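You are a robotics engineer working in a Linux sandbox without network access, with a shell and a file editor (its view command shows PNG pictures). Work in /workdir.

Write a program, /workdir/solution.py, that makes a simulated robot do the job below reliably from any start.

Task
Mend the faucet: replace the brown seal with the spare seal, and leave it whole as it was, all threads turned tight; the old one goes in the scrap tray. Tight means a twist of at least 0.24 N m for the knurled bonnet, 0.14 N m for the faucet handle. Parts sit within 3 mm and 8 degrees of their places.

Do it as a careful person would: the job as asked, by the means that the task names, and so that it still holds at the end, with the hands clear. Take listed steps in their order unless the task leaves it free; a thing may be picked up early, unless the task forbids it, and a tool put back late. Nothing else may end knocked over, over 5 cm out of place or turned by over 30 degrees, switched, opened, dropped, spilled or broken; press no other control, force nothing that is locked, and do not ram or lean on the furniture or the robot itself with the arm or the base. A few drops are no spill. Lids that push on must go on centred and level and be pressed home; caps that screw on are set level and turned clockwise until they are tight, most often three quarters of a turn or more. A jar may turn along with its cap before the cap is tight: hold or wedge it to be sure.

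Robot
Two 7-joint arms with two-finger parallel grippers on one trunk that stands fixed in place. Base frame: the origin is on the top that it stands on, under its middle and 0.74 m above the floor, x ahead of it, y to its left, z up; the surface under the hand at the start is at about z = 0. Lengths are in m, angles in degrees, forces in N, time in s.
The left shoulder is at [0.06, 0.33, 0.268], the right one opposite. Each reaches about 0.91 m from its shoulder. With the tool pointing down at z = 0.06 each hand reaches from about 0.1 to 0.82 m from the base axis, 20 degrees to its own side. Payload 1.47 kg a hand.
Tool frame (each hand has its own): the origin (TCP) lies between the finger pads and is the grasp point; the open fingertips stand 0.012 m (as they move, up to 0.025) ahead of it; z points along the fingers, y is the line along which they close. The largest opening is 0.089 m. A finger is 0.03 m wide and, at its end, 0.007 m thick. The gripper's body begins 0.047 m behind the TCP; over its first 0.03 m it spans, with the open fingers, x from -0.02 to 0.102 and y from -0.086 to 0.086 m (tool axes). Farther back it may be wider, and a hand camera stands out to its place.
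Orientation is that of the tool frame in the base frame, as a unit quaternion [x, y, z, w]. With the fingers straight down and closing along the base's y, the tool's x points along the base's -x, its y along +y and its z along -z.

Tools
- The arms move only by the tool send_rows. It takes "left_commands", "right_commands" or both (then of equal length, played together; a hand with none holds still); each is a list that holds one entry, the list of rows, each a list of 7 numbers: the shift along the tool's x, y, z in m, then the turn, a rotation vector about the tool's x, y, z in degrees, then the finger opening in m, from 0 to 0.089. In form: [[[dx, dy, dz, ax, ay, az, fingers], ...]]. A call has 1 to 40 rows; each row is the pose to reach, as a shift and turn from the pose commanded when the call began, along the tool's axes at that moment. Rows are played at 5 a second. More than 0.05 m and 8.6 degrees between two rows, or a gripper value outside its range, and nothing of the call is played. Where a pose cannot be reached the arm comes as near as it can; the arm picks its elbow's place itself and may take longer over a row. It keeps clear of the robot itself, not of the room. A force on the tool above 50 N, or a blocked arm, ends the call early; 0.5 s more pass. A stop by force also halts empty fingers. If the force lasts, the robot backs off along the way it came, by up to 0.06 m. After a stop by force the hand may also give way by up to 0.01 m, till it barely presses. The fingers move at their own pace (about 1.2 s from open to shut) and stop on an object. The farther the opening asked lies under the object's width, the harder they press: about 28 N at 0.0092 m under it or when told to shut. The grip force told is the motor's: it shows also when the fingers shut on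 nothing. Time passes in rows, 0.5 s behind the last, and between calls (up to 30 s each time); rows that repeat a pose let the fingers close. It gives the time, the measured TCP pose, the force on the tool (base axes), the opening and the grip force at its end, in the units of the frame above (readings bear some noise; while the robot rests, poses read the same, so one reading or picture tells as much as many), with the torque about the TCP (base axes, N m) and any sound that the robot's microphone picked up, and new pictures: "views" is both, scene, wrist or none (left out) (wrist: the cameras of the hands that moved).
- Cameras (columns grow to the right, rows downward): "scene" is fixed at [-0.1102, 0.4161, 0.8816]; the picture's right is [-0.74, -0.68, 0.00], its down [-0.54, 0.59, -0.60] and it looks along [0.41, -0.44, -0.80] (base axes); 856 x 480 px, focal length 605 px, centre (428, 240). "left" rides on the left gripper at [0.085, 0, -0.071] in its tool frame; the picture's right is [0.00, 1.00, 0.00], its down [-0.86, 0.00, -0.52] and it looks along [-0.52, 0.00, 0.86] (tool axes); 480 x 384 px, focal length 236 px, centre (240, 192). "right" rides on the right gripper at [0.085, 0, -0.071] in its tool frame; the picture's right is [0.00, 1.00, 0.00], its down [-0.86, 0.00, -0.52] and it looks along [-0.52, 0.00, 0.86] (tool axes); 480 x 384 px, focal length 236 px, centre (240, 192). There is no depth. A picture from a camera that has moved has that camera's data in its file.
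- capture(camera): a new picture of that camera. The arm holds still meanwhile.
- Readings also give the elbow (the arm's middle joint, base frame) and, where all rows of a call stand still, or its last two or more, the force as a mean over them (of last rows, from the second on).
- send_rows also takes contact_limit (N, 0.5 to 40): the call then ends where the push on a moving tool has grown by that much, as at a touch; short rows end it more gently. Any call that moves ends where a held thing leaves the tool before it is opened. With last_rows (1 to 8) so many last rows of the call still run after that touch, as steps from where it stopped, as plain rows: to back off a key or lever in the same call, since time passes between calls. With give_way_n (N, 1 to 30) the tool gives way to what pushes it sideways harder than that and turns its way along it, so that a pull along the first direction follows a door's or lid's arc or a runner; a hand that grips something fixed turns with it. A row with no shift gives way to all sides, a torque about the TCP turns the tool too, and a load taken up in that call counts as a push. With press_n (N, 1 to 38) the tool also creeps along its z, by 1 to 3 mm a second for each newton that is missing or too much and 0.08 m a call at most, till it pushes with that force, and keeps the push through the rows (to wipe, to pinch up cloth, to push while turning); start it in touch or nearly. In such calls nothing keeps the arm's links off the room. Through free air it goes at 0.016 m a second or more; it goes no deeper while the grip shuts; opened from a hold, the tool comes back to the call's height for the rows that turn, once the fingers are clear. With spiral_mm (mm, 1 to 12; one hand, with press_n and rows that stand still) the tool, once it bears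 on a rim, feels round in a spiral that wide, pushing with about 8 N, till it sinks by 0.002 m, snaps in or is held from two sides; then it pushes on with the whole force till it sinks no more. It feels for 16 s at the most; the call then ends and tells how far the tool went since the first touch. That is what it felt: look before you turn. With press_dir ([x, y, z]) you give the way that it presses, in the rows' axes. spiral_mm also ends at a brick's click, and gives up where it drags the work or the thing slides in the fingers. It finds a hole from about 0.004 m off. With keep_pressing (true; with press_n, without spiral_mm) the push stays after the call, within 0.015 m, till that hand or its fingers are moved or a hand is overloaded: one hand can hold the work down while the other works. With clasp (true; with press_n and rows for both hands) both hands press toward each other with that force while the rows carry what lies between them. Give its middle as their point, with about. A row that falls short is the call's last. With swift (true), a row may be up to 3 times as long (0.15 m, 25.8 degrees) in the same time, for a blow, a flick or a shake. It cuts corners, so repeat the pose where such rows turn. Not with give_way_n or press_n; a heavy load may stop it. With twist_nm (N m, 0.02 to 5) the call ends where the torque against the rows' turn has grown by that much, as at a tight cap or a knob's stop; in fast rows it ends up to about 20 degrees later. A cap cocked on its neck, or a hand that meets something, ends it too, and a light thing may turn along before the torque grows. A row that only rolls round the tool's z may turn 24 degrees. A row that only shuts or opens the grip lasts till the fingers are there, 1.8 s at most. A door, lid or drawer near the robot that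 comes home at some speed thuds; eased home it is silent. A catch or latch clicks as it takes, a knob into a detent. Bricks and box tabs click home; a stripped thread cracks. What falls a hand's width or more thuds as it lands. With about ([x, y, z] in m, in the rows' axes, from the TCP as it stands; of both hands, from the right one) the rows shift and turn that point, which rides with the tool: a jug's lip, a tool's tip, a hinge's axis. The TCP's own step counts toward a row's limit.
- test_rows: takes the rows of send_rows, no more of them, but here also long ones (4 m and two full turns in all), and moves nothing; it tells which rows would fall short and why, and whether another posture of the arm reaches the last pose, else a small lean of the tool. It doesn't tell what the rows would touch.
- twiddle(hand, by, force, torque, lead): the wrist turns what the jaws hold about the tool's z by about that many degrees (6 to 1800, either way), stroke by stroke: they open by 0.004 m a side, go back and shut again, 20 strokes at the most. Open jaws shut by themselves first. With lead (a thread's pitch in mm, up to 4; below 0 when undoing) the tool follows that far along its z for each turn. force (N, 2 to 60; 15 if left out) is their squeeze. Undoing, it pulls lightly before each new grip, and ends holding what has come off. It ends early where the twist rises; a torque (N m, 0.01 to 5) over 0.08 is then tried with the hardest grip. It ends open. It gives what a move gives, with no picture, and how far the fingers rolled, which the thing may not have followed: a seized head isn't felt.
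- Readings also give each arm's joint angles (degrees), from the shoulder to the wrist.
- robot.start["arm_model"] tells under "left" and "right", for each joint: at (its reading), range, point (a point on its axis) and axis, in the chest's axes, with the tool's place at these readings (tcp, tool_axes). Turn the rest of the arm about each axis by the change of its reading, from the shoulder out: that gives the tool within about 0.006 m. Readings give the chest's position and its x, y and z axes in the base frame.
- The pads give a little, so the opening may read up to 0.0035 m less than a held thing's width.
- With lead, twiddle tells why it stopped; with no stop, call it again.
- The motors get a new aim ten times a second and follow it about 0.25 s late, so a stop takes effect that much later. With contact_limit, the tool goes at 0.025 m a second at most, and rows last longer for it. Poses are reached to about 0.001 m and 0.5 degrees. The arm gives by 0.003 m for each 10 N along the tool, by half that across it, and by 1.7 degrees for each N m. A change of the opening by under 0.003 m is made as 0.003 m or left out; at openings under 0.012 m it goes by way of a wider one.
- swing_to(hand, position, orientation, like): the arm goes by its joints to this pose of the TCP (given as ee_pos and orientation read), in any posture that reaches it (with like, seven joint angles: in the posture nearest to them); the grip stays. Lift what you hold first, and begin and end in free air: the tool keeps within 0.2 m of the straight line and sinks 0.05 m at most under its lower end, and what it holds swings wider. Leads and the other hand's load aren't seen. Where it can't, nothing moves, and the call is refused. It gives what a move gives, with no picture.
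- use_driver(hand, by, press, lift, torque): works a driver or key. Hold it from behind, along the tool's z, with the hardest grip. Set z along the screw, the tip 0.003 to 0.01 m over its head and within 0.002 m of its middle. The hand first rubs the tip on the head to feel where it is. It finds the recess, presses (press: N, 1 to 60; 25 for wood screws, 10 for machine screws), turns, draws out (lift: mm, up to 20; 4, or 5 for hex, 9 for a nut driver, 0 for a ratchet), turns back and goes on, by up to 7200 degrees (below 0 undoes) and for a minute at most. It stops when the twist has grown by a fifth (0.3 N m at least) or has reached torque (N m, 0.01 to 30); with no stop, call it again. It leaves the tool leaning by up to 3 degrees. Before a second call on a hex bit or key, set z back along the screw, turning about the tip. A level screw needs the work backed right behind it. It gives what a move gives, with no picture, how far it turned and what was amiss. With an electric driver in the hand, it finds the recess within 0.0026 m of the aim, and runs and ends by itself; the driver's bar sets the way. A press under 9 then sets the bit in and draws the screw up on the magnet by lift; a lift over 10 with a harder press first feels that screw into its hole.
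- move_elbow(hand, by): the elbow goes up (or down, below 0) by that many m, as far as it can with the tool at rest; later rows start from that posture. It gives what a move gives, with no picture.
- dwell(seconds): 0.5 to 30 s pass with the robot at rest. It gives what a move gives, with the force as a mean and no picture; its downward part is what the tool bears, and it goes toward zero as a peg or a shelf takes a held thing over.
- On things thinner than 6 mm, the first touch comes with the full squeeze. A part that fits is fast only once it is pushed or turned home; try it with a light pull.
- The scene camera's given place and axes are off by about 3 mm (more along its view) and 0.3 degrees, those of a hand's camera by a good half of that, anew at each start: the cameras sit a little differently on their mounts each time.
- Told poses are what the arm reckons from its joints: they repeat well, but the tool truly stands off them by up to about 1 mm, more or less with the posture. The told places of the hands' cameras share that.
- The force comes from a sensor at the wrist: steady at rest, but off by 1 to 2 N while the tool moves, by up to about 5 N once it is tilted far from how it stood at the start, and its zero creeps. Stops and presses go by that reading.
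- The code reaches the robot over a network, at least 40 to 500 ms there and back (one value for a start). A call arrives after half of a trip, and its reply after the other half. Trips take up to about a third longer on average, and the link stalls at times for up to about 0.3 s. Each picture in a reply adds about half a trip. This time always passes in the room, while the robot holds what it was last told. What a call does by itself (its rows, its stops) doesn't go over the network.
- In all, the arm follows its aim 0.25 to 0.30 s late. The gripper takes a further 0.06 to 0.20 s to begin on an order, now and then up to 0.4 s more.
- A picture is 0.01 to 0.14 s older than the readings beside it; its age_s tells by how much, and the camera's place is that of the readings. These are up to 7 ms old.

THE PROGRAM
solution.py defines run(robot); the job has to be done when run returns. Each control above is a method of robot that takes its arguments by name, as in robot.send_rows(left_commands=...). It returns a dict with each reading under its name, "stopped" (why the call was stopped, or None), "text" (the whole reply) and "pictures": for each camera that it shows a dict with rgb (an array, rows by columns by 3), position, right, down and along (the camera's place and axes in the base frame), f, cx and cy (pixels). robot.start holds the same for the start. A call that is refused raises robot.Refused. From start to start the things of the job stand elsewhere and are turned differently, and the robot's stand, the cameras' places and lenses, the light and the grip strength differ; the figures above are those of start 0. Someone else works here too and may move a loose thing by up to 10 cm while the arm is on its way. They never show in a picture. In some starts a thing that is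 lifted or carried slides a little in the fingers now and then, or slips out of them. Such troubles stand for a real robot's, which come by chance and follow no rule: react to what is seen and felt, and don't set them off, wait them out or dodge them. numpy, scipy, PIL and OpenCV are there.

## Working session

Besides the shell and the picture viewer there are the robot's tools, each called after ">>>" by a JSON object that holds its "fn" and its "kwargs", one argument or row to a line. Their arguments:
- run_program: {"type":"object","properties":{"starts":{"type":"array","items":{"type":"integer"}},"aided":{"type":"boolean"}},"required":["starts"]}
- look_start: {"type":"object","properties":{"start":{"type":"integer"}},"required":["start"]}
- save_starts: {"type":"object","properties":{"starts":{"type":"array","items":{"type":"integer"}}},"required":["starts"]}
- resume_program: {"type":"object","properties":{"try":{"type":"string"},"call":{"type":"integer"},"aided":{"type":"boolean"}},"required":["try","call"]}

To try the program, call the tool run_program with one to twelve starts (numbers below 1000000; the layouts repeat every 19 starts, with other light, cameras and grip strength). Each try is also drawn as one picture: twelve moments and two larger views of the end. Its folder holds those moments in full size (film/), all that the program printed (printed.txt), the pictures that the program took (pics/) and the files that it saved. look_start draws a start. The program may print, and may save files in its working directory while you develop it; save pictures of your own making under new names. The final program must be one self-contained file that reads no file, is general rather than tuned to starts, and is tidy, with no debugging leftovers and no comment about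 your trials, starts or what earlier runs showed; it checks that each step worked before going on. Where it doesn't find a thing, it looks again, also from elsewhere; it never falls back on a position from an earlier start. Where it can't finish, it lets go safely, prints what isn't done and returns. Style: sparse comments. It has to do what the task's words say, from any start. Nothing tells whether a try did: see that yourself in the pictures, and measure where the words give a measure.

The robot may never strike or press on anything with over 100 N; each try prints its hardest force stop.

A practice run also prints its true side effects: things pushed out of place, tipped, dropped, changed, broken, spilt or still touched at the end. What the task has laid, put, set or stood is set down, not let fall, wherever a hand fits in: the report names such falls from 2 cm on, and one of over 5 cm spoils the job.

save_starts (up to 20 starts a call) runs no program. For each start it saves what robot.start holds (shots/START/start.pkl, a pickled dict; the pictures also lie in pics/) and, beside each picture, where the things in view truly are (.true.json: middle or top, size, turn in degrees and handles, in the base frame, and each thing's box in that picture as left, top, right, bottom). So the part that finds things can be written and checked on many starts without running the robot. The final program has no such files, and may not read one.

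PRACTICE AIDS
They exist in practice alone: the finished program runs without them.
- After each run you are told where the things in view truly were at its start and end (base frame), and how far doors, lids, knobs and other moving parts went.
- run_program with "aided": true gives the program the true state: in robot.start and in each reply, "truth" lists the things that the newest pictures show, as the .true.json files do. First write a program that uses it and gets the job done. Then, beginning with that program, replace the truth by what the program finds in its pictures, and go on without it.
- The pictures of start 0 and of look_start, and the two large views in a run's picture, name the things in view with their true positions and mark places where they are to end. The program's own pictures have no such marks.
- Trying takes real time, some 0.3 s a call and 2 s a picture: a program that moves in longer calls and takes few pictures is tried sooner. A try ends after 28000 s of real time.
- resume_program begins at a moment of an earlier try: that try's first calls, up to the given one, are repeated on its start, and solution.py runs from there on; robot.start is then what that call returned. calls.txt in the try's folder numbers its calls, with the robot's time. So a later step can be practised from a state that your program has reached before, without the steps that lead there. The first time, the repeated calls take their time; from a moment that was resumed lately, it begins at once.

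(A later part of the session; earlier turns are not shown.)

```bash
cd /workdir && cat dev/p0_head.py dev/p2_see.py
```

```text
"""Replaces the faucet's brown seal with the spare one and puts the faucet together again."""

from collections import namedtuple
from contextlib import suppress
from dataclasses import dataclass
from functools import partial
from itertools import product

import cv2
import numpy as np
from scipy import ndimage
from scipy.spatial.transform import Rotation

UP = np.array([0.0, 0.0, 1.0])
OPEN = 0.089
SPINDLE_TOP = 0.116
PLATE_TOP = 0.006
BOARD_TOP = 0.010
FAUCET_BLOCKS = np.array([      # opposite corners, from the foot of the spindle's axis
    [(-0.060, -0.007, 0.008), (-0.030, 0.007, 0.050)],      # spout
    [(-0.030, -0.014, 0.031), (0.050, 0.014, 0.058)],       # body
    [(0.050, -0.028, 0.006), (0.068, 0.028, 0.076)],        # flange
    [(-0.014, -0.014, 0.058), (0.014, 0.014, 0.094)],       # neck
    [(-0.007, -0.007, 0.094), (0.007, 0.007, SPINDLE_TOP)]])
TRAY_SIZE = (0.09, 0.12, 0.02)
TRAY_FLOOR = 0.004


@dataclass(frozen=True)
class Part:
    """A round part. Heights count from its own bottom; seat is that bottom's height on the faucet."""

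    name: str
    profile: tuple      # (height, radius) pairs
    holes: tuple        # radii of the openings in its bottom and its top
    colour: str
    seat: float
    grip: float         # height of the TCP over its bottom
    tight: float = 0.0  # the twist that its thread needs

    @property
    def height(self):
        return self.profile[-1][0]

    @property
    def radius(self):
        return max(radius for _, radius in self.profile)

    @property
    def waist(self):
        """The height at which it is widest."""
        return float(np.mean([height for height, radius in self.profile if radius == self.radius]))

    @property
    def hang(self):
        """How far it can hang below the TCP after sliding in the fingers."""
        return self.height + 0.025

    def resting(self, axis):
        """The height of its middle over what it rests on."""
        return self.height / 2 if abs(axis[2]) > 0.5 else self.radius


HANDLE = Part("faucet handle", ((0, 0.0105), (0.016, 0.0108), (0.046, 0.0148), (0.060, 0.0152),
                                (0.066, 0.0132), (0.070, 0.009)), (0.005, 0), "wood", 0.105, 0.055, 0.14)
BONNET = Part("knurled bonnet", ((0, 0.0173), (0.031, 0.0173), (0.033, 0.0165)), (0.013, 0.0055),
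              "chrome", 0.064, 0.034, 0.24)
RING = Part("white pressure ring", ((0, 0.0115), (0.008, 0.0115)), (0.0053, 0.0053), "white", 0.085, 0.0265)
OLD_SEAL = Part("brown seal", ((0, 0.0115), (0.009, 0.0115)), (0.005, 0.005), "brown", 0.076, 0.0265)
SPARE = Part("spare seal", OLD_SEAL.profile, OLD_SEAL.holes, "red", 0.076, 0.0265)
SEALS = (OLD_SEAL, SPARE)

Sighting = namedtuple("Sighting", "score centre axis level")


class Unfinished(Exception):
    """The job cannot go on."""


class Dropped(Exception):
    """The held part has left the fingers."""


def ramp(value, low, high):
    return np.clip((value - low) / (high - low), 0, 1)


def heading(degrees):
    angle = np.radians(degrees)
    return np.stack([np.cos(angle), np.sin(angle), np.zeros_like(angle)], -1)


def bearing(vector):
    return float(np.degrees(np.arctan2(vector[1], vector[0])))


def flat(point):
    return np.array([point[0], point[1], 0.0])


def apart(a, b):
    """The level distance between points."""
    return np.linalg.norm((np.asarray(a) - b)[..., :2], axis=-1)


def lattice(span, step):
    """Level offsets on a square grid."""
    line = np.arange(-span, span + step / 2, step)
    x, y = np.meshgrid(line, line)
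    return np.stack([x.ravel(), y.ravel(), np.zeros(x.size)], -1)


# Seeing

RECOGNISED = {HANDLE: 0.5, BONNET: 0.52, RING: 0.62, OLD_SEAL: 0.45, SPARE: 0.6}
CELL = 0.003
MAP = np.stack(np.meshgrid(np.arange(-0.12, 0.62, CELL), np.arange(-0.6, 0.62, CELL), [0.0], indexing="ij"),
               -1)[:, :, 0]


class View:
    """A wrist picture, its colours taken relative to the table's."""

    def __init__(self, picture):
        self.origin = np.array(picture["position"], float)
        self.axes = np.array([picture["right"], picture["down"], picture["along"]], float)
        self.focal = picture["f"]
        self.middle = np.array([picture["cx"], picture["cy"]]) - 0.5
        self.finger_row = int(picture["cy"] + 0.12 * self.focal)
        tone = np.log(cv2.GaussianBlur(np.asarray(picture["rgb"], np.float32), (0, 0), 0.8) + 8)
        tone -= np.median(tone[:self.finger_row:3, ::3].reshape(-1, 3), 0)
        light, red, yellow = tone.mean(2), tone[..., 0] - tone[..., 1], tone[..., 1] - tone[..., 2]
        self.tone = np.dstack([0.7 * light, red, yellow])
        self.slope = np.stack([cv2.Sobel(self.tone, -1, *order, scale=0.125) for order in ((1, 0), (0, 1))], -1)
        self.edges = np.sqrt((self.slope ** 2).sum((2, 3)))
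        dx, dy = self.slope[..., 0], self.slope[..., 1]
        power = self.edges ** 2 + (2.5 * np.median(self.edges[:self.finger_row:3, ::3])) ** 2
        self.run = (dx * dx - dy * dy).sum(2) / power, (2 * dx * dy).sum(2) / power
        self.open = np.ones_like(light)
        not_red = ramp(-red, -0.6, -0.35)
        self.colours = {
            "red": ramp(red, 0.5, 0.9),
            "white": ramp(light, -0.17, 0.03) * not_red,
            "brown": ramp(-light, -0.15, 0.07) * not_red,
            "wood": np.maximum(ramp(red + yellow, 0.2, 0.5) * ramp(-light, 0.0, 0.3), ramp(np.hypot(red, yellow), 0.6, 0.9)),
            "chrome": ramp(cv2.blur(self.edges, (3, 3)), 0.03, 0.12) * not_red,
            "cork": ramp(red + yellow, 0.25, 0.4) * ramp(light, -0.7, -0.4) * ramp(-red, -0.7, -0.55),
        }

    def hide(self, boxes):
        """Blanks what these boxes cover."""
        covered = np.zeros(self.edges.shape, np.uint8)
        for box in boxes:
            corners = np.array(list(product(*box.T)))
            if ((corners - self.origin) @ self.axes[2]).min() > 0.02:
                cv2.fillConvexPoly(covered, cv2.convexHull(self.pixel(corners).round().astype(np.int32)), 1)
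        covered = cv2.dilate(covered, None, iterations=2) > 0
        for image in (self.open, self.slope, *self.run, *self.colours.values()):
            image[covered] = 0

    def pixel(self, points):
        local = (points - self.origin) @ self.axes.T
        return self.middle + self.focal * local[..., :2] / np.maximum(local[..., 2:], 1e-3)

    def on_table(self):
        """The point of the table that each pixel shows."""
        rows, columns = np.indices(self.edges.shape)
        rays = np.dstack([columns - self.middle[0], rows - self.middle[1], np.full(rows.shape, self.focal)]) @ self.axes
        return self.origin - rays * self.origin[2] / np.minimum(rays[..., 2:], -1.0)

    @staticmethod
    def read(image, pixels, outside=0.0):
        grid = np.asarray(pixels, np.float32).reshape(-1, pixels.shape[-2], 2)
        values = cv2.remap(image.astype(np.float32), grid, None, cv2.INTER_LINEAR, borderValue=outside)
        return values.reshape(pixels.shape[:-1])

    def sample(self, image, points, outside=0.0):
        return self.read(image, self.pixel(points), outside)

    def edge_across(self, pixels, normals):
        """How strong an edge runs through these pixels square to the normals, 0 to 1."""
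        square = 0
        for channel in range(3):
            dx, dy = (self.read(self.slope[:, :, channel, k], pixels) for k in range(2))
            square = square + (dx * normals[..., 0] + dy * normals[..., 1]) ** 2
        return np.tanh(np.sqrt(square) / 0.12)

    def alignment(self, pixels, normals):
        """How well even faint edges at these pixels lie square to the normals, -1 to 1."""
        x, y = normals[..., 0], normals[..., 1]
        return self.read(self.run[0], pixels) * (x * x - y * y) + self.read(self.run[1], pixels) * 2 * x * y

    def change(self, earlier):
        """How much each pixel differs from an earlier view from the same place; edges may shift by a pixel."""
        grid = earlier.pixel(self.on_table()).astype(np.float32)
        old = cv2.remap(earlier.tone, grid, None, cv2.INTER_LINEAR, borderMode=cv2.BORDER_REPLICATE)
        excess = self.tone - np.clip(self.tone, cv2.erode(old, None), cv2.dilate(old, None))
        return np.tanh(np.linalg.norm(excess, axis=2) / 0.3)


def best(sightings):
    return max(sightings, key=lambda sighting: sighting.score, default=None)


def circles(rings, centre, axis):
    """Points on circles given as (offset along the axis, radius)."""
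    side = np.cross(axis, UP) if abs(axis[2]) < 0.9 else np.array([1.0, 0.0, 0.0])
    turn = heading(np.arange(0.0, 360.0, 12.0))[:, :2] @ np.array([side, np.cross(axis, side)])
    return np.concatenate([centre + offset * axis + radius * turn for offset, radius in rings])


def contour(pixels, count):
    """Evenly spaced points and outward normals on the hull of these pixels."""
    hull = cv2.convexHull(pixels.astype(np.float32))[:, 0]
    hull = np.vstack([hull, hull[:1]])
    length = np.r_[0, np.cumsum(np.linalg.norm(np.diff(hull, axis=0), axis=1))]
    marks = np.linspace(0, length[-1], count, endpoint=False)
    points = np.stack([np.interp(marks, length, hull[:, k]) for k in range(2)], -1)
    along = np.roll(points, -1, 0) - np.roll(points, 1, 0)
    return points, along[:, ::-1] * [1, -1] / np.linalg.norm(along, axis=1, keepdims=True)


def likeness(view, part, centre, axis, offsets):
    """Scores the part's edges, hole and colour against the picture, for each offset from centre."""
    shifts = (view.pixel(centre + offsets) - view.pixel(centre))[:, None]
    sight = view.origin - centre
    facing = sight @ axis / np.linalg.norm(sight)
    margin = max(1.5, 0.003 * view.focal / np.linalg.norm(sight))
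    colour = view.colours[part.colour]

    def trace(rings, image):
        points, normals = contour(view.pixel(circles([(h - part.height / 2, r) for h, r in rings], centre, axis)), 40)
        points = points + shifts
        edge = 0.75 * view.alignment(points, normals) + 0.25 * view.edge_across(points, normals)
        contrast = view.read(image, points - margin * normals) - view.read(image, points + margin * normals)
        return edge.mean(1), contrast.mean(1)

    outline, contrast = trace(part.profile, colour)
    if part is HANDLE:
        return (outline + contrast) / 2
    end, upright = int(facing > 0), abs(axis[2]) > 0.5
    rim = trace([part.profile[-end]], colour)[0]
    hole, darkness = trace([(end * part.height, part.holes[end])], -view.tone[..., 0])
    shown = ramp(abs(facing), 0.15, 0.5)
    scores, weights = [outline, rim, hole, np.tanh(darkness / 0.3)], [1.0, 0.6 * shown, 0.5 * shown, 0.4 * shown]
    top = (circles([(part.height / 2, 0.008)], centre, UP) if upright
           else centre + UP * (part.radius - 0.001) + lattice(part.height / 4, part.height / 12))
    top = view.pixel(top) + shifts
    if part is not BONNET:
        return np.average(scores, 0, weights) * (0.4 + 0.6 * view.read(colour, top).mean(1))
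    if upright:
        # Its side then mirrors the table.
        return np.average(scores, 0, [0.3, 1.0] + weights[2:])
    knurl = view.pixel(centre + 0.01 * axis) - view.pixel(centre)
    stripes = -view.alignment(top, knurl / np.linalg.norm(knurl)).mean(1)
    return np.average(scores + [stripes, contrast], 0, weights + [0.7, 0.7])


def attitudes(part):
    """The ways in which the part's axis can point when it rests on a flat top."""
    ends_differ = part.holes[0] != part.holes[1]
    lying = list(heading(np.arange(0.0, 360.0 if ends_differ else 180.0, 15.0)))
    return [UP] + ([-UP] if part is BONNET else []) + lying


def fit(part, views, guess, level, axes, span):
    """The best sighting of the part within span of guess, resting at the height level; views may disagree a little."""
    wide, near = lattice(span, 0.0015), lattice(0.0024, 0.0002)
    side = round(len(wide) ** 0.5)

    def shown(centre):
        return np.array([view.sample(view.open, centre + lattice(0.01, 0.005), 1.0).mean() + 0.01 for view in views])

    def rough(axis):
        centre = flat(guess) + UP * (level + part.resting(axis))
        scores = np.mean([ndimage.maximum_filter(likeness(view, part, centre, axis, wide).reshape(side, side),
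                                                 min(len(views), 3)) for view in views], 0)
        return Sighting(scores.max(), centre + wide[scores.argmax()], axis, level)

    def fine(centre, axis):
        scores, weights = np.array([likeness(view, part, centre, axis, near) for view in views]), shown(centre)
        score = scores.max(1) @ (weights > 0.3) / max(weights[weights > 0.3].sum(), 0.3 + 0.55 * len(views), 1.0)
        return Sighting(score, centre + np.average(near[scores.argmax(1)], 0, weights), axis, level)

    turns = Rotation.from_euler("z", [0, -3, 3, -6, 6], degrees=True)
    return best(fine(sighting.centre, axis) for sighting in sorted(map(rough, axes), key=lambda s: -s.score)[:5]
                for axis in (turns.apply(sighting.axis) if abs(sighting.axis[2]) < 0.5 else [sighting.axis]))


def peaks(evidence, radius):
    """Places on the map where the evidence forms a blob of about this radius, strongest first."""
    narrow, wide = (ndimage.gaussian_filter(evidence, k * radius / CELL, mode="constant") for k in (0.6, 1.6))
    blobs = narrow - wide
    tops = (blobs == ndimage.maximum_filter(blobs, 9)) & (blobs > 0.03)
    return MAP[tops][np.argsort(-blobs[tops])]


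def find_faucet(views):
    """The faucet, by its handle standing high over the table."""
    head = MAP + UP * (HANDLE.seat + HANDLE.grip)
    evidence = np.mean([view.sample(view.colours["wood"], head) for view in views], 0) ** 2
    return best(fit(HANDLE, views, place, HANDLE.seat, [UP], 0.015) for place in peaks(evidence, HANDLE.radius)[:6])


def find_loose(part, views, guess):
    """The part near guess, on the table or on something as high as the cork board."""
    low = fit(part, views, guess, 0.0, attitudes(part), 0.025 + part.height / 5)
    high = fit(part, views, low.centre, BOARD_TOP, attitudes(part), 0.012)
    around = circles([(0.0, part.radius + 0.006)], flat(high.centre) + UP * BOARD_TOP, UP)
    cork = np.mean([view.sample(view.colours["cork"], around) for view in views])
    return high if high.score - low.score > 0.25 / len(views) ** 2 * (0.5 - cork) else low


def likely_places(part, views, before):
    """Where the part may lie: the spare seal shows by its colour, any other by what differs from earlier views."""
    evidence = []
    for view, earlier in zip(views, before):
        image = view.colours["red"].copy() if part is SPARE else view.change(earlier)
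        image[view.finger_row:] = np.nan
        evidence.append(view.sample(image, MAP + UP * min(part.height / 2, part.radius), np.nan))
    return peaks(np.ma.median(np.ma.masked_invalid(evidence), 0).filled(0), part.radius)


def find_tray(views, near, span):
    """The tray, by the four sides of its rim; axis is the direction of its short side."""
    depth, width, height = TRAY_SIZE

    def match(centre, turn, offsets):
        across, along = heading(np.array([turn, turn + 90.0]))
        line = np.linspace(-0.38, 0.38, 10)[:, None]
        sides = [(sign * (size / 2 - 0.002) * out + line * length * run, run) for sign in (-1, 1)
                 for size, out, length, run in ((depth, across, width, along), (width, along, depth, across))]
        scores = []
        for view in views:
            rim, floor = [], view.sample(view.edges, centre + offsets[:, None] + lattice(0.016, 0.016) - 0.016 * UP)
            for points, run in sides:
                pixels = view.pixel(centre + offsets[:, None] + points)
                tangent = view.pixel(centre + offsets[:, None] + points + 0.01 * run) - pixels
                normals = tangent[..., ::-1] * [1, -1] / (np.linalg.norm(tangent, axis=-1, keepdims=True) + 1e-6)
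                rim.append(np.max([view.edge_across(pixels + k * normals, normals) for k in (-1.5, 0, 1.5)], 0).mean(1))
            scores.append((np.min(rim, 0) + np.mean(rim, 0)) / 2 - np.tanh(np.median(floor, 1) / 0.12))
        scores = np.max(scores, 0)
        return Sighting(scores.max(), centre + offsets[scores.argmax()], across, 0.0)

    centre = np.array([*near[:2], height])
    return best(match(centre, turn, lattice(span, 0.005)) for turn in np.arange(0.0, 180.0, 10.0))


def bare_room(views):
    """For each cell of the map, how far the bare table reaches round it."""
    bare = np.zeros(MAP.shape[:2], bool)
    for view in views:
        smooth = cv2.GaussianBlur(view.tone, (0, 0), 1.5)
        plain = ((cv2.medianBlur(view.edges, 5) < 0.04) & (np.abs(smooth[..., 0]) < 0.6)
                 & (np.hypot(smooth[..., 1], smooth[..., 2]) < 0.25))
        plain[view.finger_row:] = False
        room = ndimage.distance_transform_edt(view.sample(plain, MAP) > 0.5) * CELL
        bare |= ndimage.distance_transform_edt(room < 0.04) * CELL < 0.04 if room.max() > 0.04 else False
    return ndimage.distance_transform_edt(bare) * CELL
```

```bash
cd /workdir && cat dev/p1_hand.py
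```

```text
# Moving

def tool_axes(yaw, pitch=0.0, spin=0.0):
    """Fingers down, turned by yaw; a positive pitch raises the camera's side; spin is about the fingers' line."""
    turn = Rotation.from_euler("z", yaw, degrees=True).as_matrix()
    lean = Rotation.from_euler("YZ", [pitch, spin], degrees=True).as_matrix()
    return turn @ np.diag([-1.0, 1.0, -1.0]) @ lean


def tip_reach(opening):
    """How far the fingertips stand ahead of the TCP."""
    return float(np.interp(opening, [0.0, 0.023, 0.035, 0.045, 0.06, 0.089],
                           [0.025, 0.0253, 0.0246, 0.0236, 0.0214, 0.0124]))


class Hand:
    """One arm. pos, yaw, pitch and spin follow the commanded pose; at and axes are the measured one."""

    def __init__(self, robot, side):
        self.robot, self.side = robot, side
        self.sign = 1 if side == "left" else -1
        self.base = flat(robot.start["arm_model"][side]["point"][0])
        self.part, self.hold, self.parked, self.spin = None, np.zeros(3), False, 0.0
        self.bias = np.zeros(3)     # by how much its camera misplaces near things, in the tool's axes
        self.read(robot.start)
        self.opening = min(self.width, OPEN)
        self.adopt()

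    def read(self, reply):
        self.at = np.array(reply[self.side + "_ee_pos"], float)
        self.axes = Rotation.from_quat(reply[self.side + "_orientation"]).as_matrix()
        self.width = reply[self.side + "_width"]
        self.twist = reply[self.side + "_ft_torque"][2]
        self.joints = reply[self.side + "_joint angles"]
        self.stopped = reply["stopped"] or ""

    def adopt(self):
        """Takes the measured pose as the commanded one."""
        self.pos, self.frame = self.at.copy(), self.axes.copy()
        yaw = bearing(-self.axes[:, 2]) if self.spin else bearing(self.axes[:, 1]) - 90
        lean = tool_axes(yaw).T @ self.axes
        self.pitch = np.degrees(np.arctan2(lean[0, 2], lean[2, 2]))
        self.spin = self.spin and np.degrees(np.arctan2(lean[1, 0], lean[1, 1]))
        wound = bearing(self.at - self.base) + self.sign * (self.joints[6] + 180) + self.spin
        self.yaw = yaw + 360 * round((wound - yaw) / 360)

    def assume(self, pos, yaw, pitch, spin):
        self.pos, self.frame = np.array(pos, float), tool_axes(yaw, pitch, spin)
        self.yaw, self.pitch, self.spin = yaw, pitch, spin

    def pose(self):
        return self.pos, self.yaw, self.pitch

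    def unwound(self, yaw, place):
        """The same yaw, brought into the range that the wrist has over this place."""
        outward = bearing(place - self.base)
        return outward + self.sign * ((self.sign * (yaw - outward) + 15) % 360 - 15)

    def row(self, pos, yaw, pitch, spin):
        turn = Rotation.from_matrix(self.frame.T @ tool_axes(yaw, pitch, spin)).as_rotvec(degrees=True)
        angle, wanted = np.linalg.norm(turn), self.yaw - yaw + spin - self.spin
        if abs(wanted) > 90 and turn[2] * wanted < 0:
            turn *= (angle - 360) / angle
        return [float(v) for v in (*(self.frame.T @ (pos - self.pos)), *turn, self.opening)]

    def steps(self, way, step, turn):
        poses = [np.r_[self.pos, self.yaw, self.pitch, self.spin]]
        for pose in way:
            last = poses[-1]
            change = np.r_[pose[0], pose[1:], last[5]][:6] - last
            angle = np.hypot(change[3], change[4]) + abs(change[5]) + 0.3
            count = int(np.ceil(max(np.linalg.norm(change[:3]) / step, angle / turn)))
            poses += [last + change * (k / count) for k in range(1, count + 1)]
        return [(pose[:3], *pose[3:]) for pose in poses[1:]]

    def reaches(self, way):
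        poses = next(poses for k in range(1, 9) if len(poses := self.steps(way, 0.045 * k, 8.0 * k)) <= 40)
        rows = [self.row(*pose) for pose in poses]
        try:
            return "short" not in self.robot.test_rows(**{self.side + "_commands": [rows]})["text"]
        except self.robot.Refused:
            return False

    def play(self, poses, **options):
        """One call; False if it was stopped or fell short."""
        self.parked = False
        self.read(self.robot.send_rows(**{self.side + "_commands": [[self.row(*pose) for pose in poses]]}, **options))
        off = Rotation.from_matrix(self.axes.T @ tool_axes(*poses[-1][1:])).magnitude()
        arrived = not self.stopped and np.linalg.norm(self.at - poses[-1][0]) < 0.012 and off < np.radians(6)
        if arrived:
            self.assume(*poses[-1])
        else:
            self.spin = self.spin or poses[-1][3]
            self.adopt()
        if self.part and ("left the tool" in self.stopped or self.width < 0.011):
            self.part = None
            raise Dropped
        return arrived

    def follow(self, way, step=0.045, turn=8.0, **options):
        """Plays a way of (position, yaw, pitch) poses, with the spin as a fourth where it changes."""
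        poses = self.steps(way, step, turn)
        return all(self.play(poses[k:k + 40], **options) for k in range(0, len(poses), 40))

    def go(self, pos=None, yaw=None, pitch=None, **options):
        pose = (self.pos if pos is None else pos, self.yaw if yaw is None else yaw,
                self.pitch if pitch is None else pitch)
        return self.follow([pose], **options)

    def to_height(self, height, **options):
        return self.go(flat(self.pos) + height * UP, **options)

    def roll_to(self, yaw):
        return self.go(yaw=yaw, turn=20.0)

    def touch(self, height, force=4.0, step=0.004):
        """Goes straight up or down to this height; True if something stopped it."""
        line, angles = flat(self.pos), (self.yaw, self.pitch, self.spin)
        if self.to_height(height, step=step, contact_limit=force):
            return False
        if apart(self.at, line) < 0.0015:
            self.assume(line + self.at[2] * UP, *angles)
        return True

    def settle(self, place, offset=np.zeros(3)):
        """Brings a point of the tool over the place, going by the measured pose."""
        for _ in range(3):
            error = flat(place - self.at - self.axes @ offset)
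            if np.linalg.norm(error) < 0.0005:
                break
            self.go(self.pos + 0.6 * error)

    def swing(self, pos, yaw, pitch):
        """A long move high over the table that also puts the elbow upright."""
        if self.pos[2] < 0.27:
            self.to_height(0.28)
        pos = np.array(pos, float)
        first = -self.sign * bearing(pos - self.base)
        posture = [first, -10, 0, 125, 0, 65, float(np.clip(self.sign * yaw + first - 180, -170, 170))]
        try:
            self.read(self.robot.swing_to(hand=self.side, position=pos.tolist(), like=posture,
                                          orientation=Rotation.from_matrix(tool_axes(yaw, pitch)).as_quat().tolist()))
        except self.robot.Refused:
            self.follow([(flat(self.pos) + pos[2] * UP, self.yaw, self.pitch), (pos, yaw, pitch)])
            return
        self.parked = False
        self.adopt()
        if not self.stopped and abs(self.yaw - yaw) < 2:
            self.assume(pos, yaw, pitch, 0.0)

    def fingers(self, opening, holding=None):
        self.part, self.opening = holding, opening
        self.play([(*self.pose(), self.spin)] * 3)

    def grip(self, part):
        """Shuts on the part; True if the opening shows that it is this part."""
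        self.fingers(0.0)
        if -(0.012 if part in SEALS else 0.004) < self.width - 2 * part.radius < 0.0015:
            self.part = part
        return self.part is part

    def wring(self, height):
        """Goes to this height while turning to and fro; False if it was stopped."""
        count = 2 * max(int(np.ceil(abs(height - self.pos[2]) / 0.01)), 1)
        heights = np.linspace(self.pos[2], height, count + 1)[1:]
        return self.follow([(flat(self.pos) + z * UP, 0 if k % 2 else 45 * self.sign, 0)
                            for k, z in enumerate(heights)], turn=6.0)

    def note(self, centre):
        """Remembers where the held part's middle lies in the tool's axes."""
        self.hold = self.axes.T @ (centre - self.at)

    def held_centre(self):
        return self.at + self.axes @ self.hold

    def look(self):
        return View(self.robot.capture(camera=self.side)["pictures"][self.side])
```

```bash
cd /workdir && sed -n 1,400p dev/p3_job.py
```

```text
# The job

SURVEY = ([("left", (0.42, y, 0.38), 0) for y in (0.35, 0.15, -0.05)]
          + [("left", (0.37, y, 0.39), 25) for y in (-0.08, 0.08, 0.27)]
          + [("right", (0.37, y, 0.39), 25) for y in (-0.4, -0.22, 0.0)])
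SOFT_GRIP = 0.0188      # holds the rubber seal and leaves its hole round
GRIP_TRIES = 6
LOW_LEAN, HIGH_LEAN, RAKE_LEAN = -30.0, 55.0, 45.0
RAKE_AHEAD, RAKE_BELOW = 0.0145, 0.021     # the lower edge of the shut fingertips at that lean, from the TCP
HAND_SHAPE = np.array(
    [(x, y, z) for x in (-0.015, 0.0, 0.015)
     for y, z in ((0.02, 0.025), (0.033, 0.023), (0.04, 0.003), (0.048, -0.017), (0.058, -0.028), (0.068, -0.038))]
    + [(x, y, -0.047) for x in np.arange(-0.02, 0.11, 0.015) for y in (0.007, 0.021, 0.035, 0.049)]
    + [(x, y, -0.09) for x in (-0.032, 0.105) for y in (0.007, 0.021, 0.035, 0.049)]
    + [(x, y, z) for x, y in ((-0.05, 0.008), (-0.035, 0.035), (0.0, 0.05), (0.035, 0.035), (0.05, 0.008))
       for z in (-0.12, -0.16, -0.2, -0.25)])
HAND_SHAPE = np.vstack([HAND_SHAPE, HAND_SHAPE * [1, -1, 1]])


def loose_fit(part):
    """An opening that clears the part on both sides."""
    return 2 * part.radius + 0.016


def elbow_room(part):
    """How far the part has to stand from where a hand works."""
    return part.height + 0.045


def grasp_pose(part, sighting, yaw, pitch, aside):
    """Where the TCP goes so that the pads take the part deep, aside from their middle, and just clear its support."""
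    point = sighting.centre + sighting.axis * (part.waist - part.height / 2)
    room = point[2] - sighting.level - 0.0012
    lean = np.radians(abs(pitch))
    depth = min((room - (0.015 - abs(aside)) * np.sin(lean)) / np.cos(lean), 0.025)
    return point - tool_axes(yaw, pitch) @ [aside, 0.0, tip_reach(2 * part.radius) - depth], yaw, pitch


def fingertips(part, pose):
    """Where the two fingertips stand when they are open round the part."""
    tips = np.array([(0.0, side * (part.radius + 0.013), 0.023) for side in (-1, 1)])
    return pose[0] + tips @ tool_axes(*pose[1:]).T


def raised(pose, height):
    return flat(pose[0]) + height * UP, pose[1], pose[2]


class Job:
    def __init__(self, robot):
        self.left, self.right = Hand(robot, "left"), Hand(robot, "right")
        self.faucet = self.tray = self.room = self.relief = None
        self.before = []        # views of the table as it was
        self.mounted = [OLD_SEAL, RING, BONNET, HANDLE]
        self.places = {}        # where the loose parts were last seen or set down
        self.standing = set()   # those of them that stand ready on a free spot
        self.scrapped = False
        self.spoilt_spots = []
        self.doubts = {}        # the share of its usual likeness with which a part counts as seen
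        self.misses = []        # grips that did not get the part, as (part, place, where the fingers went)

    # Room to move

    def use(self, hand):
        """Parks the other arm out of this one's way."""
        other = self.right if hand is self.left else self.left
        if not other.parked:
            other.swing((0.27, 0.56 * other.sign, 0.33), 90 * other.sign, 0)
            other.parked = True
        return hand

    def hands_for(self, part, place):
        """The hands that may reach this place, the usual one for the part first."""
        hands = (self.right, self.left) if part is OLD_SEAL else (self.left, self.right)
        return [hand for hand in hands if apart(place, hand.base) < 0.8]

    def clearance(self, points, but=None):
        """The least gap between these points and the things on the table."""
        cylinders = [(self.faucet, part.radius + 0.003, part.seat + part.height + 0.004) for part in self.mounted]
        cylinders += [(place, part.radius if part in self.standing else part.height / 2 + 0.005, part.height)
                      for part, place in self.places.items() if part is not but]
        gaps = [np.maximum(apart(points, place) - radius, points[..., 2] - height) for place, radius, height in cylinders]
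        gaps += [np.maximum((low - points)[..., :2].max(-1), (points - high).max(-1)) - 0.003
                 for low, high in self.faucet + FAUCET_BLOCKS]
        cells = np.moveaxis((points - MAP[0, 0])[..., :2] / CELL, -1, 0)
        relief = ndimage.map_coordinates(self.relief, cells, order=0, mode="nearest")
        return np.min(gaps + [np.where(relief > 0, points[..., 2] - relief, 1.0)], 0).min(-1)

    def awkwardness(self, hand, pos, yaw, pitch, but=None):
        """Low where the hand stays clear of things, and the arm clear of its own base and of the trunk."""
        frame = tool_axes(yaw, pitch)
        points = pos[..., None, :] + HAND_SHAPE @ frame.T
        gap = np.minimum(self.clearance(points, but), apart(points, 0.0).min(-1) - 0.06)
        arm = (pos - 0.17 * frame[:, 2] - hand.base) * [1, 1, 0]
        length = np.linalg.norm(arm, axis=-1)
        nearest = hand.base + arm * np.clip(-arm @ hand.base / length ** 2, 0, 1)[..., None]
        return ((HAND_SHAPE @ frame[0]).max() + 10 * np.maximum(0.012 - gap, 0)
                + 5 * np.maximum(0.2 - length, 0) + 3 * np.maximum(length - 0.62, 0)
                + 3 * np.maximum(0.16 - apart(nearest, 0.0), 0))

    def route(self, start, end, load=None):
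        """Up, across and down to over the pose end, clear of things; what lies lower is left to touch."""
        shape = np.vstack([HAND_SHAPE, lattice(0.016, 0.016) + UP * (load.hang if load else 0.0)])
        path = np.linspace(np.r_[flat(start[0]), start[1:]], np.r_[flat(end[0]), end[1:]], 25)
        points = np.array([pose[:3] + shape @ tool_axes(*pose[3:]).T for pose in path])

        def lowest(points, floor):
            heights = np.arange(floor, 0.34, 0.005)
            return next((z for z in heights if self.clearance(points + z * UP, load).min() > 0.006), 0.34)

        hover = lowest(points[-1], max(end[0][2], 0.085 + (load.grip if load else 0.025)))
        height = lowest(points, hover)
        return [raised(start, max(height, start[0][2])), raised(end, height), raised(end, hover)]

    def hover(self, hand, poses):
        """Brings the empty hand to the first of these poses that it reaches, or as near above it as is safe."""
        for fresh in (abs(self.use(hand).joints[2]) > 35, True):
            if fresh:
                hand.swing((0.28, 0.1 * hand.sign, 0.3), 0, 0)
            for pose in poses:
                way = self.route(hand.pose(), pose)
                if hand.reaches(way) and hand.follow(way):
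                    return True
        return False

    def free_spots(self, part, near):
        """Bare places for the part where the left hand can later take it from two sides, best first."""
        outward = MAP - self.left.base
        usable = ((self.room >= 0.04) & (apart(MAP, self.faucet) < 0.36) & (apart(MAP, 0.0) > 0.17)
                  & (apart(outward, 0.0) > 0.22) & (apart(outward, 0.0) < 0.68) & (MAP[..., 0] > 0.1)
                  & (outward[..., 1] < -0.1 * outward[..., 0]) & (apart(MAP, self.right.base) > 0.17))
        for other, place in self.places.items():
            if other is not part:
                usable &= apart(MAP, place) > (0.125 if HANDLE in (part, other) else 0.065)
        spots, room = MAP[::2, ::2][usable[::2, ::2]], self.room[::2, ::2][usable[::2, ::2]]
        cost = (apart(spots, self.faucet) + 0.5 * apart(spots, near) + 2 * np.maximum(0.055 - room, 0)
                + np.maximum(spots[:, 0] - self.faucet[0] - 0.05, 0)
                + sum(apart(spots, place) < elbow_room(part) + 0.01 for place in self.spoilt_spots)
                + sum(self.awkwardness(self.left, spots + UP * part.grip, yaw, 0, part) for yaw in (0, 45, 90)))
        chosen = []
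        for spot in spots[np.argsort(cost)]:
            if len(chosen) < 8 and all(apart(spot, other) > 0.04 for other in chosen):
                chosen.append(spot)
        return chosen

    # Finding things

    def survey(self):
        views = []
        for side, pos, pitch in SURVEY:
            hand = self.use(self.left if side == "left" else self.right)
            if hand.opening < OPEN:
                hand.fingers(OPEN)
            hand.swing(pos, 0, pitch)
            views.append(hand.look())
        return views

    def sight_handle(self, hand, place):
        """A close look at the handle on the faucet."""
        self.use(hand).fingers(OPEN)
        hand.swing(flat(place) + 0.28 * UP, 0, 0)
        hand.to_height(HANDLE.seat + 0.14, contact_limit=5.0)
        return fit(HANDLE, [hand.look()], place, HANDLE.seat, [UP], 0.015)

    def locate_faucet(self):
        """Finds the faucet's axis by sight and then by touch, which also tells each camera's error."""
        for _ in range(3):
            self.before = self.survey()
            glimpses = [find_faucet(self.before[k:k + 3]) for k in (3, 6, 0)]
            for far in (glimpse for glimpse in glimpses if glimpse and glimpse.score > 0.3):
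                near = {hand: self.sight_handle(hand, far.centre) for hand in (self.right, self.left)}
                if near[self.left].score < 0.45:
                    continue
                self.faucet = flat(near[self.left].centre)
                self.room = bare_room(self.before)
                # What is not bare table behind the faucet is taken to rise steeply, as the leaflet does.
                covered = ndimage.distance_transform_edt(self.room == 0) * CELL
                self.relief = np.minimum(2 * covered, 0.27) * (MAP[..., 0] > self.faucet[0] + 0.09)
                self.faucet = self.feel_axis(self.left, HANDLE)
                if self.faucet is not None:
                    for hand, sighting in near.items():
                        hand.bias = tool_axes(0).T @ flat(sighting.centre - self.faucet) * (sighting.score > 0.45)
                    return
        raise Unfinished("the faucet was not found")

    def feel_axis(self, hand, part):
        """Grips a part on the faucet from two sides, twice; it pulls the hand onto its axis."""
        axis, height = self.faucet.copy(), part.seat + part.grip
        if not self.descend(hand, axis, height, loose_fit(part) + 0.006):
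            return None
        for yaw in (90, 0, 90, 0):
            hand.go(axis + height * UP)
            hand.roll_to(yaw * hand.sign)
            held = hand.grip(part)
            across = flat(hand.axes[:, 1])
            axis += across * (across @ (hand.at - axis))
            hand.fingers(loose_fit(part))
            if not held:
                return None
        return axis

    def viewpoints(self, hand, part, place):
        """Poses for a close look at this place, best first."""
        inward = bearing(place - hand.base) + 180
        turns = [*product(range(0, 360, 45), [0]), *product(inward + np.array([-60, 0, 60, 180]), [-25, 25])]
        poses = [(flat(place) + 0.14 * UP, hand.unwound(yaw, place), pitch) for yaw, pitch in turns]
        poses.sort(key=lambda pose: self.awkwardness(hand, *pose) + abs(pose[2]) / 300)
        return [(flat(place) + 0.14 * UP, 0, 0)] * (part in self.standing) + poses

    def inspect(self, part, place):
        """Looks closely for the part, from three sides unless it plainly stands here: the views and the sighting."""
        for hand in self.hands_for(part, place):
            views, yaws, sighting = [], [], None
            hand.opening = 0.06
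            while len(views) < 3 and self.hover(hand, [pose for pose in self.viewpoints(hand, part, place)
                                                       if all(heading(pose[1]) @ heading(yaw) < 0.2 for yaw in yaws)]):
                yaws.append(hand.yaw)
                views.append(hand.look())
                views[-1].origin -= hand.axes @ hand.bias
                views[-1].hide(self.faucet + FAUCET_BLOCKS)
                sighting = find_loose(part, views, place)
                expected = part is SPARE or part in self.places and apart(sighting.centre, self.places[part]) < 0.01
                if expected and sighting.score > 0.65 and sighting.axis[2] > 0.5:
                    break
                if sighting.score > 0.85 * RECOGNISED[part] and apart(sighting.centre, place) > 0.015:
                    place = (place + 2 * sighting.centre) / 3
            if views:
                return views, sighting
        return [], None

    def candidates(self, part):
        """Places worth a close look: where the part was last, then all over the table."""
        if part in self.places:
            yield self.places[part]
            del self.places[part]
            self.standing.discard(part)
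        elif part is SPARE and HANDLE in self.mounted:
            yield from likely_places(part, self.before, self.before)[:1]
        yield from [place for place in likely_places(part, self.survey(), self.before)
                    if all(apart(place, known) > 0.03 for known in self.places.values())][:4]
        self.brush_off()
        if part.height < 0.01:
            self.sweep(part)
            if part in self.places:
                yield self.places[part]
                del self.places[part]
        yield from likely_places(part, self.survey(), self.before)[:10]

    def find(self, part):
        """Views of the part and its sighting; a second search takes a poorer likeness too, for the grip to judge."""
        for doubt in (self.doubts.get(part, 1.0), 0.75):
            self.doubts[part] = doubt
            for place in self.candidates(part):
                views, sighting = self.inspect(part, place)
                if (views and sighting.score > doubt * RECOGNISED[part]
                        and len(self.missed(part, sighting.centre)) < GRIP_TRIES):
                    return views, sighting
        raise Unfinished(f"the {part.name} was not found")

    def missed(self, part, place):
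        """Where the fingers went when they did not get the part here."""
        return [tips for thing, at, tips in self.misses if thing is part and apart(at, place) < 0.008]

    def locate_tray(self):
        hand = self.use(self.right)
        hand.fingers(OPEN)
        guess = (self.tray or best(find_tray(self.before[6:], near, 0.1)
                                   for near in product((0.2, 0.4), (-0.4, -0.2)))).centre
        for place in (guess, guess + [0.0, -0.12, 0.0], guess + [0.0, 0.12, 0.0], (0.3, -0.3), (0.3, -0.1)):
            hand.swing(flat(place) + 0.3 * UP, -45, 0)
            tray = find_tray([hand.look()], place, 0.12)
            if tray.score > 0.5:
                self.tray = tray
                return
        raise Unfinished("the scrap tray was not found")

    def in_tray(self, place):
        offset = place - self.tray.centre
        return (abs(offset @ self.tray.axis) < TRAY_SIZE[0] / 2 - 0.012
                and abs(offset @ np.cross(UP, self.tray.axis)) < TRAY_SIZE[1] / 2 - 0.012)

    # Loose parts

    def landings(self, hand, part, hold, axis, spots, yaws, pitches):
        """Poses in which a part comes down on one of the spots, best first; hold and axis are in the tool's axes."""
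        found = []
        for (rank, spot), yaw, pitch in product(enumerate(spots), yaws, pitches):
            frame = tool_axes(yaw, pitch)
            pose = (spot + UP * part.resting(frame @ axis) - frame @ hold, hand.unwound(yaw, spot), pitch)
            cost = self.awkwardness(hand, *pose, part) + 0.01 * rank + abs(pitch) / 300 + abs(pose[1] - hand.yaw) / 2000
            if abs(frame[2] @ axis) < 0.5 and part is not OLD_SEAL:
                cost += self.awkwardness(self.left, pose[0], bearing(frame @ axis) + 180, LOW_LEAN, part)
            found.append((cost, pose))
        return [pose for _, pose in sorted(found, key=lambda entry: entry[0])][:20]

    def carry(self, start, end, part):
        """The way of a part to its landing, and of the hand up again."""
        return self.route(start, end, part) + [end, raised(end, 0.19)]

    def set_down(self, hand, ends):
        """Lowers the held part by touch in the first of these poses that takes it, lets go and gives that pose."""
        part = hand.part
        for end in ends:
            way = self.carry(hand.pose(), end, part)
            if not (hand.reaches(way) and hand.follow(way[:3])):
                continue
            hand.touch(end[0][2] - 0.015, 3.0)
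            if hand.at[2] < end[0][2] + part.hang - part.grip + 0.005:
                self.places[part] = flat(hand.held_centre())
                hand.fingers(loose_fit(part))
                hand.go(hand.pos - 0.04 * hand.frame[:, 2], contact_limit=10.0)
                return end
            self.spoilt_spots.append(end[0])
        raise Unfinished(f"there is no room to set the {part.name} down")

    def put_away(self, hand, spots):
        """Sets a part that is held upright down: the old seal in the tray, any other on a free spot."""
        part = hand.part
        yaws, pitches = (range(0, 360, 30), (0, -15, 15, -27, 27)) if part is OLD_SEAL else ([0], [0])
        self.set_down(hand, self.landings(hand, part, hand.hold, -UP, spots, yaws, pitches))
        self.standing |= {part} - {OLD_SEAL}

    def destinations(self, part, near):
        return [flat(self.tray.centre) + TRAY_FLOOR * UP] if part is OLD_SEAL else self.free_spots(part, near)

    def grasps(self, hand, part, views, sighting):
        """Poses in which to take the part, each with the pitches to set it down with, best first."""
        yaws = range(0, 360, 15)
        if sighting.axis[2] > 0.5:
            options = [(yaw, pitch, pitch) for yaw in yaws for pitch in (0, -15, -27, 25)]
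        elif sighting.axis[2] < -0.5:
            options = [(yaw, LOW_LEAN, HIGH_LEAN) for yaw in yaws] + [(yaw, 0, 0) for yaw in yaws]
        else:
            top = bearing(sighting.axis)
            options = [(yaw, pitch, pitch) for yaw in (top, top + 180) for pitch in (0, -15, -27, 25, 45)]
            if part is not OLD_SEAL:
                options += [(yaw, LOW_LEAN, HIGH_LEAN) for yaw in ([top + 180] if part.tight else [top, top + 180])]
        low, missed, found = part.resting(sighting.axis) < 0.007, self.missed(part, sighting.centre), []
        footprint = np.array(list(product(np.arange(-0.018, 0.02, 0.003), np.arange(-0.006, 0.007, 0.003), [0.0])))
        for yaw, pitch, final in options:
            for aside in [-0.009 * np.sign(pitch) * low] if pitch else [0.0, -0.008, 0.008]:
                pose = grasp_pose(part, sighting, hand.unwound(yaw, sighting.centre), pitch, aside)
                tips = fingertips(part, pose)[:, None]
                under = (tips + footprint @ tool_axes(yaw).T) * [1, 1, 0] + UP * (sighting.level + 0.003)
                clutter = np.mean([ramp(view.sample(view.edges, under), 0.04, 0.15) for view in views])
                cost = (self.awkwardness(hand, *pose, part) + clutter * (3 if low else 0.5) + 5 * abs(aside) * (not pitch)
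                        + sum(0.3 * np.exp(-(apart(tips, tried).min() / 0.012) ** 2) for tried in missed)
                        + (-0.12 if final != pitch else abs(pitch) / 300))
                found.append((cost, pose, (0, -15, 15, -27, 27) if part is OLD_SEAL else [final]))
        return [entry[1:] for entry in sorted(found, key=lambda entry: entry[0])][:40]

    def plan_shift(self, hand, part, views, sighting, spots):
        """The best grasp that this hand reaches: the way over it, its pose and the landings from it; or None."""
        for pose, pitches in self.grasps(hand, part, views, sighting):
            way = self.route(self.use(hand).pose(), pose)
            if not hand.reaches(way + [pose]):
                continue
            into_tool = tool_axes(*pose[1:]).T
            ends = self.landings(hand, part, into_tool @ (sighting.centre - pose[0]), into_tool @ sighting.axis,
                                 spots, range(0, 360, 30), pitches)
            for k, end in enumerate(ends[:12]):
                if hand.reaches(way + [pose] + self.carry(pose, end, part)):
                    return way, pose, ends[k:]
        return None

    def seize(self, hand, part, sighting, height):
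        """Goes down round the part by touch and grips it, with the TCP at about this height."""
        on_support = part is not HANDLE or abs(sighting.axis[2]) < 0.5
        if hand.touch(height - (0.004 + sighting.level if on_support else 0.0), 3.0, 0.005):
            hand.to_height(hand.at[2] + 0.0022)
        if hand.at[2] < height + 0.012 and hand.grip(part):
            hand.note(sighting.centre + UP * (hand.at[2] - height))
            # What does not come along is not the part.
            if not hand.touch(hand.pos[2] + 0.008, 8.0):
                return True
        hand.fingers(loose_fit(part) + 0.004)
        hand.to_height(height + 0.11, contact_limit=20.0)
        return False

    def make_room(self, place):
        """Moves the parts that stand near this place elsewhere."""
        for part in [part for part in self.standing if apart(self.places[part], place) < elbow_room(part)]:
            self.spoilt_spots.append(place)
            self.standing.discard(part)
            self.make_ready(part)

    def brush_off(self):
        """Passes the shut fingers across the top of the faucet's body, where a part can come to rest."""
        hand = self.use(self.left)
        hand.opening = 0.0
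        start = self.faucet + [0.034, 0.04, 0.091]
        if HANDLE not in self.mounted and self.hover(hand, [(start, 0, 0)]):
            if not hand.touch(start[2], 3.0):
                hand.go(start - [0.0, 0.06, 0.0], step=0.004, contact_limit=5.0)
            hand.to_height(0.16)

    def lean_in(self, hand):
        """Holds the shut fingers slanting toward the faucet's side, one above the other; False if out of reach."""
```

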